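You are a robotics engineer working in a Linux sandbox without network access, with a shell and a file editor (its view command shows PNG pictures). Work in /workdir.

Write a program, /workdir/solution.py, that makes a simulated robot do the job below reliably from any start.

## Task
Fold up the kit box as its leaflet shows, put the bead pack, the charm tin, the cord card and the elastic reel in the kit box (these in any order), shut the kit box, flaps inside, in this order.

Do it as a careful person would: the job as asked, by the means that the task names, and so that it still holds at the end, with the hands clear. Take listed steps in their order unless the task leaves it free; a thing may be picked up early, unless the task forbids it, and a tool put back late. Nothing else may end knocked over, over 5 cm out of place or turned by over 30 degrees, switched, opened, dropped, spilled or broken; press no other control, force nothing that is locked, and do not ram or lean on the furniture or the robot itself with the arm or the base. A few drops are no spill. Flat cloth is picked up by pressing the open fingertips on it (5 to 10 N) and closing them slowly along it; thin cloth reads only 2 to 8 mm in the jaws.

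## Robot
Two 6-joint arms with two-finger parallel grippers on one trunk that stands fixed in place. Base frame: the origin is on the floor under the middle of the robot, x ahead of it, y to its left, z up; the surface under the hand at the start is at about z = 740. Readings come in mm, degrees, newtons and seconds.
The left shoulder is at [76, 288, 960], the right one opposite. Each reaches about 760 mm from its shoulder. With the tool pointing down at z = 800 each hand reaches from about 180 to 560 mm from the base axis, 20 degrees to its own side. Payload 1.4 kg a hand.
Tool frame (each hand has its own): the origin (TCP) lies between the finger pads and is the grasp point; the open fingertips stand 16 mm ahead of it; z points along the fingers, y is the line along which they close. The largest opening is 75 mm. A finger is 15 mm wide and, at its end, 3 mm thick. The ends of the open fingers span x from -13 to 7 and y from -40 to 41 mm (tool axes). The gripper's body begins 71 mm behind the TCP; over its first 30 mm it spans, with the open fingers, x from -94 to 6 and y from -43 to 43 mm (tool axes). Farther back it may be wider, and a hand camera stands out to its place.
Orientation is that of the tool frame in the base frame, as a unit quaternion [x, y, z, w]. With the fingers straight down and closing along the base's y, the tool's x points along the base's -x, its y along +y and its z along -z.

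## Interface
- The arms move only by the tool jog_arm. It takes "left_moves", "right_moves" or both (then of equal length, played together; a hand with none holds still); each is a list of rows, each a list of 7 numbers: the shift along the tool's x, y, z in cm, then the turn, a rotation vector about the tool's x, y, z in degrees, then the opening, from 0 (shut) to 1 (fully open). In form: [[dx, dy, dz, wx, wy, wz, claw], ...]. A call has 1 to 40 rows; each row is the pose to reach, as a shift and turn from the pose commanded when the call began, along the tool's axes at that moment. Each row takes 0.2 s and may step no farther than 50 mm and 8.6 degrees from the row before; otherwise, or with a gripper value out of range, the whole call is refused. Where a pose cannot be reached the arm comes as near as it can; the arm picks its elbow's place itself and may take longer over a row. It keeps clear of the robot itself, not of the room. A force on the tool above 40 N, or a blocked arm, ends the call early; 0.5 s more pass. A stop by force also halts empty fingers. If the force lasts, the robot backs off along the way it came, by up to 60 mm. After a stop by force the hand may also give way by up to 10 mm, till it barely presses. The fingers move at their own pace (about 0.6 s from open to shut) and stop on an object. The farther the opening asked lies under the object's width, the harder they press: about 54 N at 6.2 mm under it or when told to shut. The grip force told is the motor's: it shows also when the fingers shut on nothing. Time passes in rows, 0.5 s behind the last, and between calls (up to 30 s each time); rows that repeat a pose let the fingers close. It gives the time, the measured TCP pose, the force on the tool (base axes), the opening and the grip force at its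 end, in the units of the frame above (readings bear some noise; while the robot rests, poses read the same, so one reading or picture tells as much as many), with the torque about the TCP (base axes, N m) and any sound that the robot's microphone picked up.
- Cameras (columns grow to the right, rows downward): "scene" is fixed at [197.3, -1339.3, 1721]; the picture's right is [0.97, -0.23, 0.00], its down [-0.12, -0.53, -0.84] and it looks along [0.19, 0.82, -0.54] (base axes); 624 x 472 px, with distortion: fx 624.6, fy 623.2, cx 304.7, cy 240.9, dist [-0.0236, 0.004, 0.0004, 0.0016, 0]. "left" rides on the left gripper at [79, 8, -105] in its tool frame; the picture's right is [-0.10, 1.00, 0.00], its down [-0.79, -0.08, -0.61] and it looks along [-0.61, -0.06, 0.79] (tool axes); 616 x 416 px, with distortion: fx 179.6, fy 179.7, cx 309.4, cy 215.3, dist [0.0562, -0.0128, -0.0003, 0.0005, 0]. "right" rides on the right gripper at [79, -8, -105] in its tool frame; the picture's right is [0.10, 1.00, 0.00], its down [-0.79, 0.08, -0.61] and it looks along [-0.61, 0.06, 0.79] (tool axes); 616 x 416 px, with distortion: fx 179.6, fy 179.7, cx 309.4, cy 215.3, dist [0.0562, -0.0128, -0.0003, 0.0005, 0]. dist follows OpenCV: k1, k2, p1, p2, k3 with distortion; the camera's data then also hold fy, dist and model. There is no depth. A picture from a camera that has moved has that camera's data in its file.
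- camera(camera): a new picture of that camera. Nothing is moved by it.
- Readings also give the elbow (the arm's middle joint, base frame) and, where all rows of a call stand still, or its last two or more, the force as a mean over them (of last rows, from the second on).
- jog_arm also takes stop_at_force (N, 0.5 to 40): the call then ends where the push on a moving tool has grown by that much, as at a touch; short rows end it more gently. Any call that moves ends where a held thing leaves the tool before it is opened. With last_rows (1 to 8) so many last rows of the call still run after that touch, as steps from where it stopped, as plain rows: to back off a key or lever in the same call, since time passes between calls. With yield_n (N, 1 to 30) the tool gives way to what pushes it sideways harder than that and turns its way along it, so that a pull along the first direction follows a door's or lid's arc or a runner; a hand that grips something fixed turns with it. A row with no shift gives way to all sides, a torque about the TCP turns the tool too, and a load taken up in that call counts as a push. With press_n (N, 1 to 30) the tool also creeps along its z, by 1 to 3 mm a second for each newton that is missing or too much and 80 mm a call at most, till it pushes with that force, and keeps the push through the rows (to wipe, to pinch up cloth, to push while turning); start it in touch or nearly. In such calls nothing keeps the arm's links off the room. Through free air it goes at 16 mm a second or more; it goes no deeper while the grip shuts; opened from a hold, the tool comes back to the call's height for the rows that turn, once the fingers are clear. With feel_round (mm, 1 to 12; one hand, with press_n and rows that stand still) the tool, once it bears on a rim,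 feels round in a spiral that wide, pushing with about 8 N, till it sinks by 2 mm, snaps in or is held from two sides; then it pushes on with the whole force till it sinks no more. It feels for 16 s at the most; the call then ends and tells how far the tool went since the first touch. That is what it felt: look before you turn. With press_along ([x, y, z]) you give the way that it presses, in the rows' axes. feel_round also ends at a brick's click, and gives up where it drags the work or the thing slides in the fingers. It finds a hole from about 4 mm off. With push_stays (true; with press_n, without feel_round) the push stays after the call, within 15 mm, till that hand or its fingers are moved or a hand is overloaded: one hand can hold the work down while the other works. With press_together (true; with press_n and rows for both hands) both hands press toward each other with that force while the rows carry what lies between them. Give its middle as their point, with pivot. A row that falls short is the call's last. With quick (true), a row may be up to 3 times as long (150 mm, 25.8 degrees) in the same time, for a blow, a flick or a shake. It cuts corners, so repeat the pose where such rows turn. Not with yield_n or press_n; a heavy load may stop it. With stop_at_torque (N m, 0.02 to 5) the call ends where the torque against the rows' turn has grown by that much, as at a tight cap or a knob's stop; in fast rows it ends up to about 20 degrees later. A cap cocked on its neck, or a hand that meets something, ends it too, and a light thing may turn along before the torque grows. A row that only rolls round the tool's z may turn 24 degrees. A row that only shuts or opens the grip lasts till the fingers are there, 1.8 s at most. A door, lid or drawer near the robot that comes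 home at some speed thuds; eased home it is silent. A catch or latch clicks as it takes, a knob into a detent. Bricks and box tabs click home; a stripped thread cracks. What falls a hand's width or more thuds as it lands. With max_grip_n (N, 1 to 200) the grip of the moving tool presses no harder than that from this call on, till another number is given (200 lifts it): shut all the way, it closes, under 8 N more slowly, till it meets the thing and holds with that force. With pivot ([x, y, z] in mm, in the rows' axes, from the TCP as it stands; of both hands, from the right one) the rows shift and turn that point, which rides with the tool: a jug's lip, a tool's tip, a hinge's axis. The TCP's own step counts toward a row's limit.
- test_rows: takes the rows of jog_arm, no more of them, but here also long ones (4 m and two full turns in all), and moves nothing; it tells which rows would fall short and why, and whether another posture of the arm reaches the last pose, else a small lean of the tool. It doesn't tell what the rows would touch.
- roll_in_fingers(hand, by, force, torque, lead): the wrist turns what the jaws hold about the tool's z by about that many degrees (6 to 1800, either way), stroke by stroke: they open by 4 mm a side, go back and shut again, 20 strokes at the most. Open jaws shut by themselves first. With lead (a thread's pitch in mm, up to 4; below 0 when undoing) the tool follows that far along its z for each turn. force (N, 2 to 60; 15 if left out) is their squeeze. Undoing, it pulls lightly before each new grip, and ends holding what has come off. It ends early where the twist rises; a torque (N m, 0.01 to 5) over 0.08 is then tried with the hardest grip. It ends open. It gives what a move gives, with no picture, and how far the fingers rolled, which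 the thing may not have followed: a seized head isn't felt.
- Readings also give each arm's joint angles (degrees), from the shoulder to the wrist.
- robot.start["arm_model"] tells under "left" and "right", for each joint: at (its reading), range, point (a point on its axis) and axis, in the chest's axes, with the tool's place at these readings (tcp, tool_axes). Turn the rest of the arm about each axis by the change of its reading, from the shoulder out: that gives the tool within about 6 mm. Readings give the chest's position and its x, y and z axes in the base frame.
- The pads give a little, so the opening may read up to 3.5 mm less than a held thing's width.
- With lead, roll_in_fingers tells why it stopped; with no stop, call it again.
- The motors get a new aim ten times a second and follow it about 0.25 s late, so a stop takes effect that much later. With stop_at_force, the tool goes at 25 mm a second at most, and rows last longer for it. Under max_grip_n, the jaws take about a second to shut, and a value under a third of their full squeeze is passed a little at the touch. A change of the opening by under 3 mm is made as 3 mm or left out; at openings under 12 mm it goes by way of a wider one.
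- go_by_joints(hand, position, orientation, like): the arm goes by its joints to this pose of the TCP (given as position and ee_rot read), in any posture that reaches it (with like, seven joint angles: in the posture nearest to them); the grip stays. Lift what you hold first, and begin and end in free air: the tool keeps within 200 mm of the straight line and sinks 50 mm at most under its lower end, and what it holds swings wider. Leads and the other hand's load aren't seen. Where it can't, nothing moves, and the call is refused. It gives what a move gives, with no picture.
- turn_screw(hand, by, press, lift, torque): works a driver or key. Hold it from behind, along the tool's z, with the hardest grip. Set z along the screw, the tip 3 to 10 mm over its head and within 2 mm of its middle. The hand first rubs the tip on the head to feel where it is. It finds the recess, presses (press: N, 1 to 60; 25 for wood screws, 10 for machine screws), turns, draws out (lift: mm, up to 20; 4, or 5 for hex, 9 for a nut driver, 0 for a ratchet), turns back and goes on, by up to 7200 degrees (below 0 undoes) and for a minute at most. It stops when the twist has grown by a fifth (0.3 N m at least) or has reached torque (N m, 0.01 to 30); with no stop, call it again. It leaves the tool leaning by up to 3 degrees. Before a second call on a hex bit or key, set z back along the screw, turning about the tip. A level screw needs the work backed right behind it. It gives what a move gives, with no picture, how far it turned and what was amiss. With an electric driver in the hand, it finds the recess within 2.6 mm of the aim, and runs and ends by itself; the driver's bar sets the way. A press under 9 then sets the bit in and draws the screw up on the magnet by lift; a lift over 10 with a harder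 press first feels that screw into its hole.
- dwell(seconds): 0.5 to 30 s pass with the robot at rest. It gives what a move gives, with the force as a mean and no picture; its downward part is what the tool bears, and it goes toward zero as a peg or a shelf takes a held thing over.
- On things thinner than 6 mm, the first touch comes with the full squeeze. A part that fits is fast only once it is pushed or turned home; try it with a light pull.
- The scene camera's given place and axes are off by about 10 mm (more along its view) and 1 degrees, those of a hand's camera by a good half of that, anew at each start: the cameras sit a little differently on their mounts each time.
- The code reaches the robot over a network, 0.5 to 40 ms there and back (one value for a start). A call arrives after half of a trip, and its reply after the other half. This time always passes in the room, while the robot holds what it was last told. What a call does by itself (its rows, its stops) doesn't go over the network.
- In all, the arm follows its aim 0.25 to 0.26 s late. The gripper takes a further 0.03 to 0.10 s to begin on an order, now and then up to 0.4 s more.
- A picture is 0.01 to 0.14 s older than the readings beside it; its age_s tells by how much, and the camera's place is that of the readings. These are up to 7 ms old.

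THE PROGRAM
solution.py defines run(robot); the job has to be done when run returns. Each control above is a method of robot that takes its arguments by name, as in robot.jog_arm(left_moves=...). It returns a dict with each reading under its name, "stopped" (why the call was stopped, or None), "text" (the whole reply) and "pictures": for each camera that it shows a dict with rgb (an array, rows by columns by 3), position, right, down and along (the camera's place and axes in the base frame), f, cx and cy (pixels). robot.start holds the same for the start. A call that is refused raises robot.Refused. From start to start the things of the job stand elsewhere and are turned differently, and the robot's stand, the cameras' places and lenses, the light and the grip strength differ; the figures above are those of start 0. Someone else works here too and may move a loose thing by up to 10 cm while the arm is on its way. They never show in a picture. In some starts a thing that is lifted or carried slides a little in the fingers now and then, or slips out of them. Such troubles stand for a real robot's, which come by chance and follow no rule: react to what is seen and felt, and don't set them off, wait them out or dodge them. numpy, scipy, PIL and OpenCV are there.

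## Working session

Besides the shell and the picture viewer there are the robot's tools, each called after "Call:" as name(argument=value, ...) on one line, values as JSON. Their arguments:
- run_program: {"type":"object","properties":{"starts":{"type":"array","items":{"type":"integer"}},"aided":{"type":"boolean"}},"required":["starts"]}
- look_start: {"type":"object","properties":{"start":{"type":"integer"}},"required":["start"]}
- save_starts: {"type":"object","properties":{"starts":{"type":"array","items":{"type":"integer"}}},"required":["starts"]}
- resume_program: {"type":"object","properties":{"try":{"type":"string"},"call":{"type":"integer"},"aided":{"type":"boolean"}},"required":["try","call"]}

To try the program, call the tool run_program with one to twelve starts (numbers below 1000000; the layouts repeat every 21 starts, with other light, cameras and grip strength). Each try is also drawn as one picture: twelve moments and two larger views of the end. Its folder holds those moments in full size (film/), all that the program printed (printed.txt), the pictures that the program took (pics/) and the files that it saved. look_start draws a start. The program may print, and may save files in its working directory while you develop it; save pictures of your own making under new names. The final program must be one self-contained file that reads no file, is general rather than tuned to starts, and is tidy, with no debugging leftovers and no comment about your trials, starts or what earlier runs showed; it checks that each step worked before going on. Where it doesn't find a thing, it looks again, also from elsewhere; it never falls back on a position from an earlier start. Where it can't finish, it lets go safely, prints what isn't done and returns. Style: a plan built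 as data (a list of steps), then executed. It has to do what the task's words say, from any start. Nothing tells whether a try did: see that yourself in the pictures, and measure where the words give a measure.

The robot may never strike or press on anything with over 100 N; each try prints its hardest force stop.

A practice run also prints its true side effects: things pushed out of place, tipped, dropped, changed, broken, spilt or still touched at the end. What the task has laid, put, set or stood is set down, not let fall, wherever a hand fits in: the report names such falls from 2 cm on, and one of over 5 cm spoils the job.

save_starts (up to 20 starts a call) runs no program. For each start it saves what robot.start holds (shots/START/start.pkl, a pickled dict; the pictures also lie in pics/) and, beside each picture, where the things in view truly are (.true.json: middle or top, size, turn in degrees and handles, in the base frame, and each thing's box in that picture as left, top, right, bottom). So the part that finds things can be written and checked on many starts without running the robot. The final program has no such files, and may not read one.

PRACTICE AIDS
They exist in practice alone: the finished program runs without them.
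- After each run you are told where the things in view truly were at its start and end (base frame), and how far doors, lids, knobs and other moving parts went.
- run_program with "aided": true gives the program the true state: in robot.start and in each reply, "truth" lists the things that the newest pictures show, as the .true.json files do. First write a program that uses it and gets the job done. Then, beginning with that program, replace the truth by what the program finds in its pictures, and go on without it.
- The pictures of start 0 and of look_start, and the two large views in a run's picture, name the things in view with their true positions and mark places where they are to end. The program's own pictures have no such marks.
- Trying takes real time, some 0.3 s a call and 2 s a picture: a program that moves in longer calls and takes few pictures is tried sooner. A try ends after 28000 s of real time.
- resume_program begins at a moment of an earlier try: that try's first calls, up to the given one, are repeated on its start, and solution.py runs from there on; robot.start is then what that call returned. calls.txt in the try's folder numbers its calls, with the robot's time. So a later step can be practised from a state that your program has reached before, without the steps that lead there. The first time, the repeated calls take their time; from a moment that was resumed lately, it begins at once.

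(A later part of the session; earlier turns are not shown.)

```bash
cd /workdir && wc -l src/*.py
```

```text
  215 src/a_geometry.py
  123 src/b_card.py
  353 src/c_vision.py
  220 src/d_motion.py
  121 src/e_scene.py
  150 src/f_planner.py
  114 src/g_strokes.py
  232 src/h_job.py
  463 src/i_steps.py
 1991 total
```

```bash
cd /workdir && cat src/g_strokes.py src/h_job.py
```

```text
# ---------------------------------------------------------------- the hands' poses, in the box frame

OUTWARD = {"left": 180.0, "right": 0.0}     # the bearing of each hand's own side of the box


def pressing(point, toward, lean, pitch, side, height=0.0):
    """Shut fingers over a point of the flat card."""
    return reach([*point, HALF_CARD + height], attitude(toward, lean, pitch, side))


def holders(hand, points, toward):
    return parts(hand, pressing, [()], points, (toward, toward + 40, toward - 40), (32, 18), (10, 32), (1, -1))


def radial(name, angle):
    return cos(angle) * PANELS[name].outward + sin(angle) * Z


def astride(name, along, pitch, side, inside, roll, gap):
    """Jaws across a crease: one finger stands on the card that far inside it, and the hand rolls about that finger."""
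    panel = PANELS[name]
    foot = panel.hinge + along * panel.axis - inside * panel.outward + HALF_CARD * Z
    return reach(foot, attitude(bearing(*panel.outward[:2]), -roll, pitch, side), -side * gap / 2)


def at_back_ear(hand, lean, roll, pitch, angle, radius=39.0):
    """Shut fingers behind a back ear: low at first, so that the side does not lean in, then higher."""
    s, height = SIGN[hand], np.interp(angle, [25, 90], [13, 30])
    camera = 270 - s * np.interp(angle, [0, 150], [roll, 0])
    point = np.array([s * (96.5 + 0.1 * height - radius * sin(angle)), 61 + radius * cos(angle), height])
    R = turn(Y, s * lean) @ facing(camera, pitch)
    return reach(point + APEX[0] * R[:, 0], R)


def on_front_ear(hand, begin, pitch, angle):
    """Fingers astride a front ear, with the camera toward its crease from the angle `begin` on."""
    s = SIGN[hand]
    point = (s * (100 - 36 * sin(angle)), -61 - 36 * cos(angle), 27)
    return reach(point, facing(90 - s * max(angle, begin), pitch))


def on_side(hand, camera, along, pitch, out=0.0):
    """Fingers astride a side that stands."""
    return reach((SIGN[hand] * (96.5 + out), along, 19), facing(camera, pitch))


def front_contact(along, stage):
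    """Where and which way to push the inner wall: up to stage 90 the front rises, then it rolls in."""
    wall, top = min(stage, 90), np.interp(stage, [90, 115, 195, 270], [90, 104, 180, 171])
    ahead = partial(radial, "front wall")
    way, radius = ahead(stage + 90), np.interp(stage, [10, 70, 100], [24, 30, 33])
    point = (along, -64, HALF_CARD) + 43 * ahead(wall) + 7 * ahead(min(stage, top)) + radius * ahead(stage)
    return point - np.interp(wall, [10, 55], [15, 3]) * way, way


def front_force(stage):
    return np.interp(stage, [100, 120, 190, 215], [2.5, 5, 5, 8])


def front_lean(stage):
    return np.interp(stage, [50, 90, 135, 180, 225], [50, 35, 30, 15, 0])


def front_gap(stage):
    """The opening that keeps the outer finger behind the front wall while the inner one rolls."""
    return np.interp(stage, [40, 85, 150, 180, 210, 250], [0, 44, 50, 43, 39, 22]) * (stage > 52)


def at_front(side, along, pitch, stage):
    R = turn(Y, side * pitch * np.clip((stage - 50) / 80, 0, 1)) @ attitude(270, front_lean(stage), 0, side)
    return reach(front_contact(along, stage)[0] + 2.5 * R[:, 0], R, -side * (front_gap(stage) / 2 + HALF_CARD))


def on_flap(pitch, side, slope, flap=52.0, out=0.0):
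    """Fingers astride the flap while the lid is lifted to a slope, which bends mostly the back wall's crease."""
    lid, flap = np.interp(slope, [0, 22, 100], [0, 10, 15]), flap - np.interp(slope, [50, 85], [0, 12])
    place = fold({"back wall": slope - lid, "lid": lid, "flap": flap})["flap"]
    return reach(apply(place, (0, 241 + out, HALF_CARD)), attitude(90, 90 - slope - flap, pitch, side))


def on_lid(pitch, side, wall, lid, radius, lean, off=0.0):
    """Shut fingers on the lid's outer face, or off it, while the back wall and the lid stand at these angles."""
    point = apply(fold({"back wall": wall, "lid": lid})["lid"], (0, 107 + radius, -off))
    return reach(point, attitude(90, lean, pitch, side))


def before_box(pitch, side, y, z, lean):
    """Shut fingers that lean away from the box's front."""
    return reach((0, y, z), attitude(270, lean, pitch, side))


def grasp(camera, pitch, point=(0, 0), foot=0.0):
    """Fingers round a good that stands at a point."""
    offset = 9 * sin(pitch - 21) * np.array([cos(camera), sin(camera)])
    return reach([*(point - offset), foot + 3.5], facing(camera, pitch))


def side_grips():
    """Ways to slide the box by its left side."""
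    return [(part,) for part in parts("left", on_side, [()], ["left"], (270, 90), (10, -15), (10, -15, 30))]


def flat_grips():
    """Ways to slide the flat blank under two fingertips, pressed on its ears or wings."""
    spots = [np.array([s * x, y]) for s in (-1, 1) for x, y in ((118, -86), (118, 86), (108, 178))]
    teams = []
    for toward in range(0, 360, 45):
        lefts, rights = ([parts(hand, pressing, [()], [spot], [way], [12], [24], [side])[0] for spot in spots]
                         for hand, way, side in (("left", toward, 1), ("right", toward + 180, -1)))
        teams += [(lefts[i], rights[j]) for i, j in itertools.permutations(range(len(spots)), 2)
                  if (spots[i] - spots[j]) @ (cos(toward), sin(toward)) > 130]
    return teams


# ---------------------------------------------------------------- what the steps share

SURVEY = [      # for each hand: where its tip is, and its attitude
    {"left": ((380, 230, 900), (90, 10, 0, 1)), "right": ((360, -170, 900), (-90, 10, 0, -1))},
    {"left": ((470, 190, 850), (90, 35, 15, 1)), "right": ((440, -40, 860), (-90, 35, 15, -1))},
    {"left": ((400, 200, 860), (170, 15, 10, -1)), "right": ((430, -120, 850), (-170, 15, 10, 1))},
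    {"left": ((430, 170, 860), (50, 10, 20, 1)), "right": ((400, -130, 880), (-50, 25, 15, -1))},
]


class Job:
    """The robot, what it knows of the scene, and the skills that several steps use."""

    def __init__(self, robot):
        self.tracker = Tracker(robot.start)
        self.arms = Arms(robot, self.tracker)
        self.table = self.planner = None

    # -- looking

    def survey(self):
        """Look round from several poses: find the box, the arms' errors, the mat and the goods."""
        arms, tracker = self.arms, self.tracker
        pictures = [arms.picture(hand) for hand in HANDS]
        for views in SURVEY:
            pictures += self.view(views)
        for picture in pictures:
            tracker.use_fingertips(picture)
        tracker.expect_place((450, 100, 0))
        if not self.search(pictures, 192, 180):
            raise Failed("the blank is not to be seen")
        self.table = Table(tracker, pictures)
        self.planner = Planner(tracker, self.table)
        for name in GOODS:
            self.spot(name, pictures)

    def view(self, views):
        """Pictures from poses in the base frame, with the fingers open."""
        self.arms.rise(*HANDS, height=self.headroom())
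        lift = shift(z=max(0.0, self.headroom() - 110))
        self.arms.travel({hand: inverse(self.arms.frame) @ lift @ reach(point, attitude(*way))
                          for hand, (point, way) in views.items()}, gap=dict.fromkeys(views, OPENING))
        return [self.arms.picture(hand) for hand in views]

    def take_in(self, pictures, place, mm, unknown=(), roughly=False):
        """Fit the box, believed near a place, to pictures; unless most of them fit, nothing is kept."""
        tracker, fits = self.tracker, []
        before = tracker.x.copy(), tracker.P.copy()
        tracker.expect_place(place, mm, mm / 2)
        for picture in pictures:
            tracker.move_on(picture)
            begin = next(tracker.candidates([picture], 48, 16)) if roughly else None
            fits.append(tracker.update(picture, unknown, begin))
        if np.mean(fits) < (0.7 if len(fits) > 2 else 0.5):
            tracker.x, tracker.P = before
            return False
        self.arms.frame = on_table(tracker.place)
        return True

    def search(self, pictures, mm, degrees, unknown=()):
        places = self.tracker.candidates(pictures[:2], mm, degrees)
        return any(self.take_in(pictures, place, 30, unknown, roughly=True) for place in places)

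    def look(self, *hands, mm=4.0, unknown=()):
        """Find the box from where the hands are or, failing that, from elsewhere; gives the pictures."""
        pictures = [self.arms.picture(hand) for hand in hands]
        if self.take_in(pictures, self.tracker.place, mm, unknown) or self.search(pictures, 112, 32, unknown):
            return pictures
        for views in SURVEY[::3]:
            if self.search(pictures := self.view(views), 160, 64, unknown):
                return pictures
        raise Failed("the box is not to be seen")

    def measure(self, *scans):
        """Raise the hands and look how some creases stand; each scan gives the angles to try for some of them."""
        self.arms.rise(*HANDS, height=self.headroom())
        pictures = self.look(*HANDS, unknown=[name for ranges in scans for name in ranges])
        for ranges in scans:
            self.tracker.scan(pictures, ranges)
        return self.tracker.angles

    def spot(self, name, pictures, near=None):
        """Look for a good in pictures, near a place or all over the mat, and note where it is."""
        table = self.table
        low, high = (table.low, table.high) if near is None else (near[:2] - 60, near[:2] + 60)
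        foot = BOARD.height if near is None else table.foot(near)
        place = find_good(self.tracker, pictures, GOODS[name], low, high, foot)
        if place is not None:
            table.goods[name] = place
        return place

    # -- moving

    def headroom(self):
        return card_points(self.tracker.angles)[:, 2].max() + 55

    def approach(self, goals, gap=None):
        """Bring hands over poses, with shut fingers unless told, and look at the box from there."""
        arms, height, place = self.arms, max(self.headroom(), 90), self.tracker.place
        arms.rise(*HANDS, height=height)
        arms.travel({hand: shift(z=height - tip_of(goals[hand])[2]) @ goals[hand] if hand in goals else None
                     for hand in HANDS}, gap={**dict.fromkeys(goals, 0.0), **(gap or {})})
        postures = [arms.arm[hand].target for hand in goals]
        self.look(*goals)
        if norm((self.tracker.place - place) * (1, 1, 3)) > 30 or postures[0] is not arms.arm[[*goals][0]].target:
            raise Failed("the box is not where it was")

    def hold(self, holder, force):
        """Press the card onto the table."""
        self.arms.go({holder.hand: holder.stroke(10.0)})
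        self.arms.go({holder.hand: holder.stroke()}, {holder.hand: -1.5 * Z}, mm=5)
        self.arms.go({holder.hand: holder.stroke()}, {holder.hand: -force * Z}, hold=1)

    def grip(self, hand, T, name):
        """Shut the fingers on a panel."""
        self.arms.go({hand: T}, gap={hand: 0.0}, hold=4, max_grip_n=200)
        if not 0.6 < self.arms.gap(hand) < 6:
            raise Failed(f"the {name} is not between the fingers")

    def braced(self, hand, path, push, **options):
        """Take a hand through poses with a push, while the other one, which holds the box, bears half of it."""
        arms, other = self.arms, OTHER[hand]
        counter = np.r_[-0.5 * push[:2], arms.push(other)[2]]
        arms.go({hand: path, other: arms.aim(other)}, push={hand: push, other: counter}, **options)

    def follow(self, hand, stroke, contact, force, begin, end, gap=None, between=None, step=13.0):
        """Push along a stroke, the harder the more the hand lags; gives how far it got.

        For each stage of the stroke, `contact` tells the point that is pushed and which way, and `force` how hard.
        """
        arms, at, stalls, extra, aside = self.arms, begin, 0, 0.0, 0.0
        for _ in range(30):
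            aim = min(at + step, end)
            point, way = contact(aim)
            way = unit(way + contact(at)[1])
            across = unit(np.cross(way, np.cross(contact(at + 30)[1], contact(at - 30)[1])))
            self.braced(hand, stroke(aim), (force(aim) + extra) * way + aside * across,
                        gap=gap and {hand: gap(aim)}, mm=6, gradually=True)
            if between:
                between()
            got = apply(arms.pose(hand) @ inverse(stroke(aim)), point)
            stages = np.arange(at - 20, aim + 25)
            reached = stages[np.argmin([norm(contact(stage)[0] - got) for stage in stages])]
            stalls = stalls + 1 if reached < at + step / 4 and extra >= 6 else 0
            soft = arms.compliance(hand)
            extra = np.clip(extra + 1.1 * (point - got) @ way / (way @ soft @ way) + 0.2, -2, 6)
            aside = np.clip(aside + 0.45 * (contact(reached)[0] - got) @ across / (across @ soft @ across), -3, 3)
            at = reached
            if at > end - 4 or stalls > 1:
                break
        return at

    def steer(self, goals, times=1):
        """Move to poses against whatever resists, by adding to the pushes what is missing."""
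        arms = self.arms
        pushes = {hand: arms.push(hand) for hand in goals}
        for _ in range(times):
            for hand, T in goals.items():
                lag = tip_of(arms.aim(hand)) - arms.tip(hand)
                pushes[hand] = np.clip(pushes[hand] + lag * (0.3, 0.9, 0.9) / np.diag(arms.compliance(hand)), -14, 14)
            arms.go(goals, push=pushes, mm=5, hold=1)

    def ease(self, *hands):
        """Take the load off hands where they are."""
        self.arms.go({hand: self.arms.pose(hand) for hand in hands})

    def let_go(self):
        """Open the fingers that may hold something, and raise both hands clear."""
        arms = self.arms
        wider = {hand: np.interp(arms.gap(hand), [0.5, 1, 6, 10], [0, 16, 22, 40]) + arms.gap(hand) for hand in HANDS}
        arms.go({hand: arms.pose(hand) for hand in HANDS}, gap=wider, hold=3, max_grip_n=200)
        arms.rise(*HANDS, height=max(self.headroom(), 100))
        arms.get_in_step()

    # -- sliding the box to where a step can be done

    def pinch(self, grip):
        """Take a side between the fingers, which sets it upright."""
        arms, hand, side = self.arms, grip.hand, f"{grip.stroke.args[0]} side"
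        out = np.clip(25 * cos(self.tracker.angles[side]), 0, 15)
        arms.go({hand: [shift(z=35) @ grip.stroke(out), grip.stroke(out)]}, mm=20)
        self.grip(hand, grip.stroke(), side)
        self.tracker.expect_angles({side: 88})

    def carry(self, grip, path):
        arms, hand = self.arms, grip.hand
        self.approach({hand: grip.stroke()}, gap={hand: 48})
        self.pinch(grip)
        arms.go({hand: list(inverse(arms.frame) @ on_table(path[1:]) @ shift(z=2) @ grip.stroke())}, mm=18, degrees=5)
        arms.frame = on_table(path[-1])
        arms.go({hand: grip.stroke()})
        arms.go({hand: grip.stroke()}, gap={hand: 24}, hold=2)

    def drag(self, team, path, force=7.0):
        arms = self.arms
        self.approach({part.hand: part.stroke() for part in team})
        arms.go({part.hand: part.stroke(10.0) for part in team})
        arms.go({part.hand: part.stroke() for part in team}, push=dict.fromkeys(HANDS, -force * Z), mm=5)
        frames = inverse(arms.frame) @ on_table(path)
        for k in range(0, len(path) - 1, 2):
            paths = {part.hand: list(frames[k:k + 3] @ part.stroke()) for part in team}
            ways = {hand: tip_of(poses[-1]) - tip_of(poses[0]) for hand, poses in paths.items()}
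            pushes = {hand: force * (0.55 * way / max(norm(way), 12) - Z) for hand, way in ways.items()}
            arms.go({hand: poses[1:] for hand, poses in paths.items()}, push=pushes, mm=10, degrees=4)
        arms.go({hand: arms.pose(hand) for hand in HANDS}, push=dict.fromkeys(HANDS, -2 * Z))

    def make_ready(self, steps):
        """Choose the team for the first of these steps, after sliding the box to a better place if need be."""
        planner, tracker = self.planner, self.tracker
        for _ in range(7):
            team, margin = planner.choose(steps[0].teams(self))
            if margin >= ENOUGH:
                return team
            standing = tracker.angles["left side"] > 55
            grips = side_grips() if standing else flat_grips()
            path = planner.route(grips, (step.teams(self) for step in steps))
            if len(path) < 2:
                break
            grip, path = planner.leg(grips, path)
            if standing:
                self.carry(*grip, path)
            else:
                self.drag(grip, path)
            tracker.expect_place(path[-1])
            self.arms.rise(*HANDS, height=max(self.headroom(), 100))
            self.look(*(part.hand for part in grip), mm=15)
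        team, margin = planner.choose(steps[0].teams(self))
        if margin < -2:
            raise Failed("there is no place at which the hands can do it")
        return team
```

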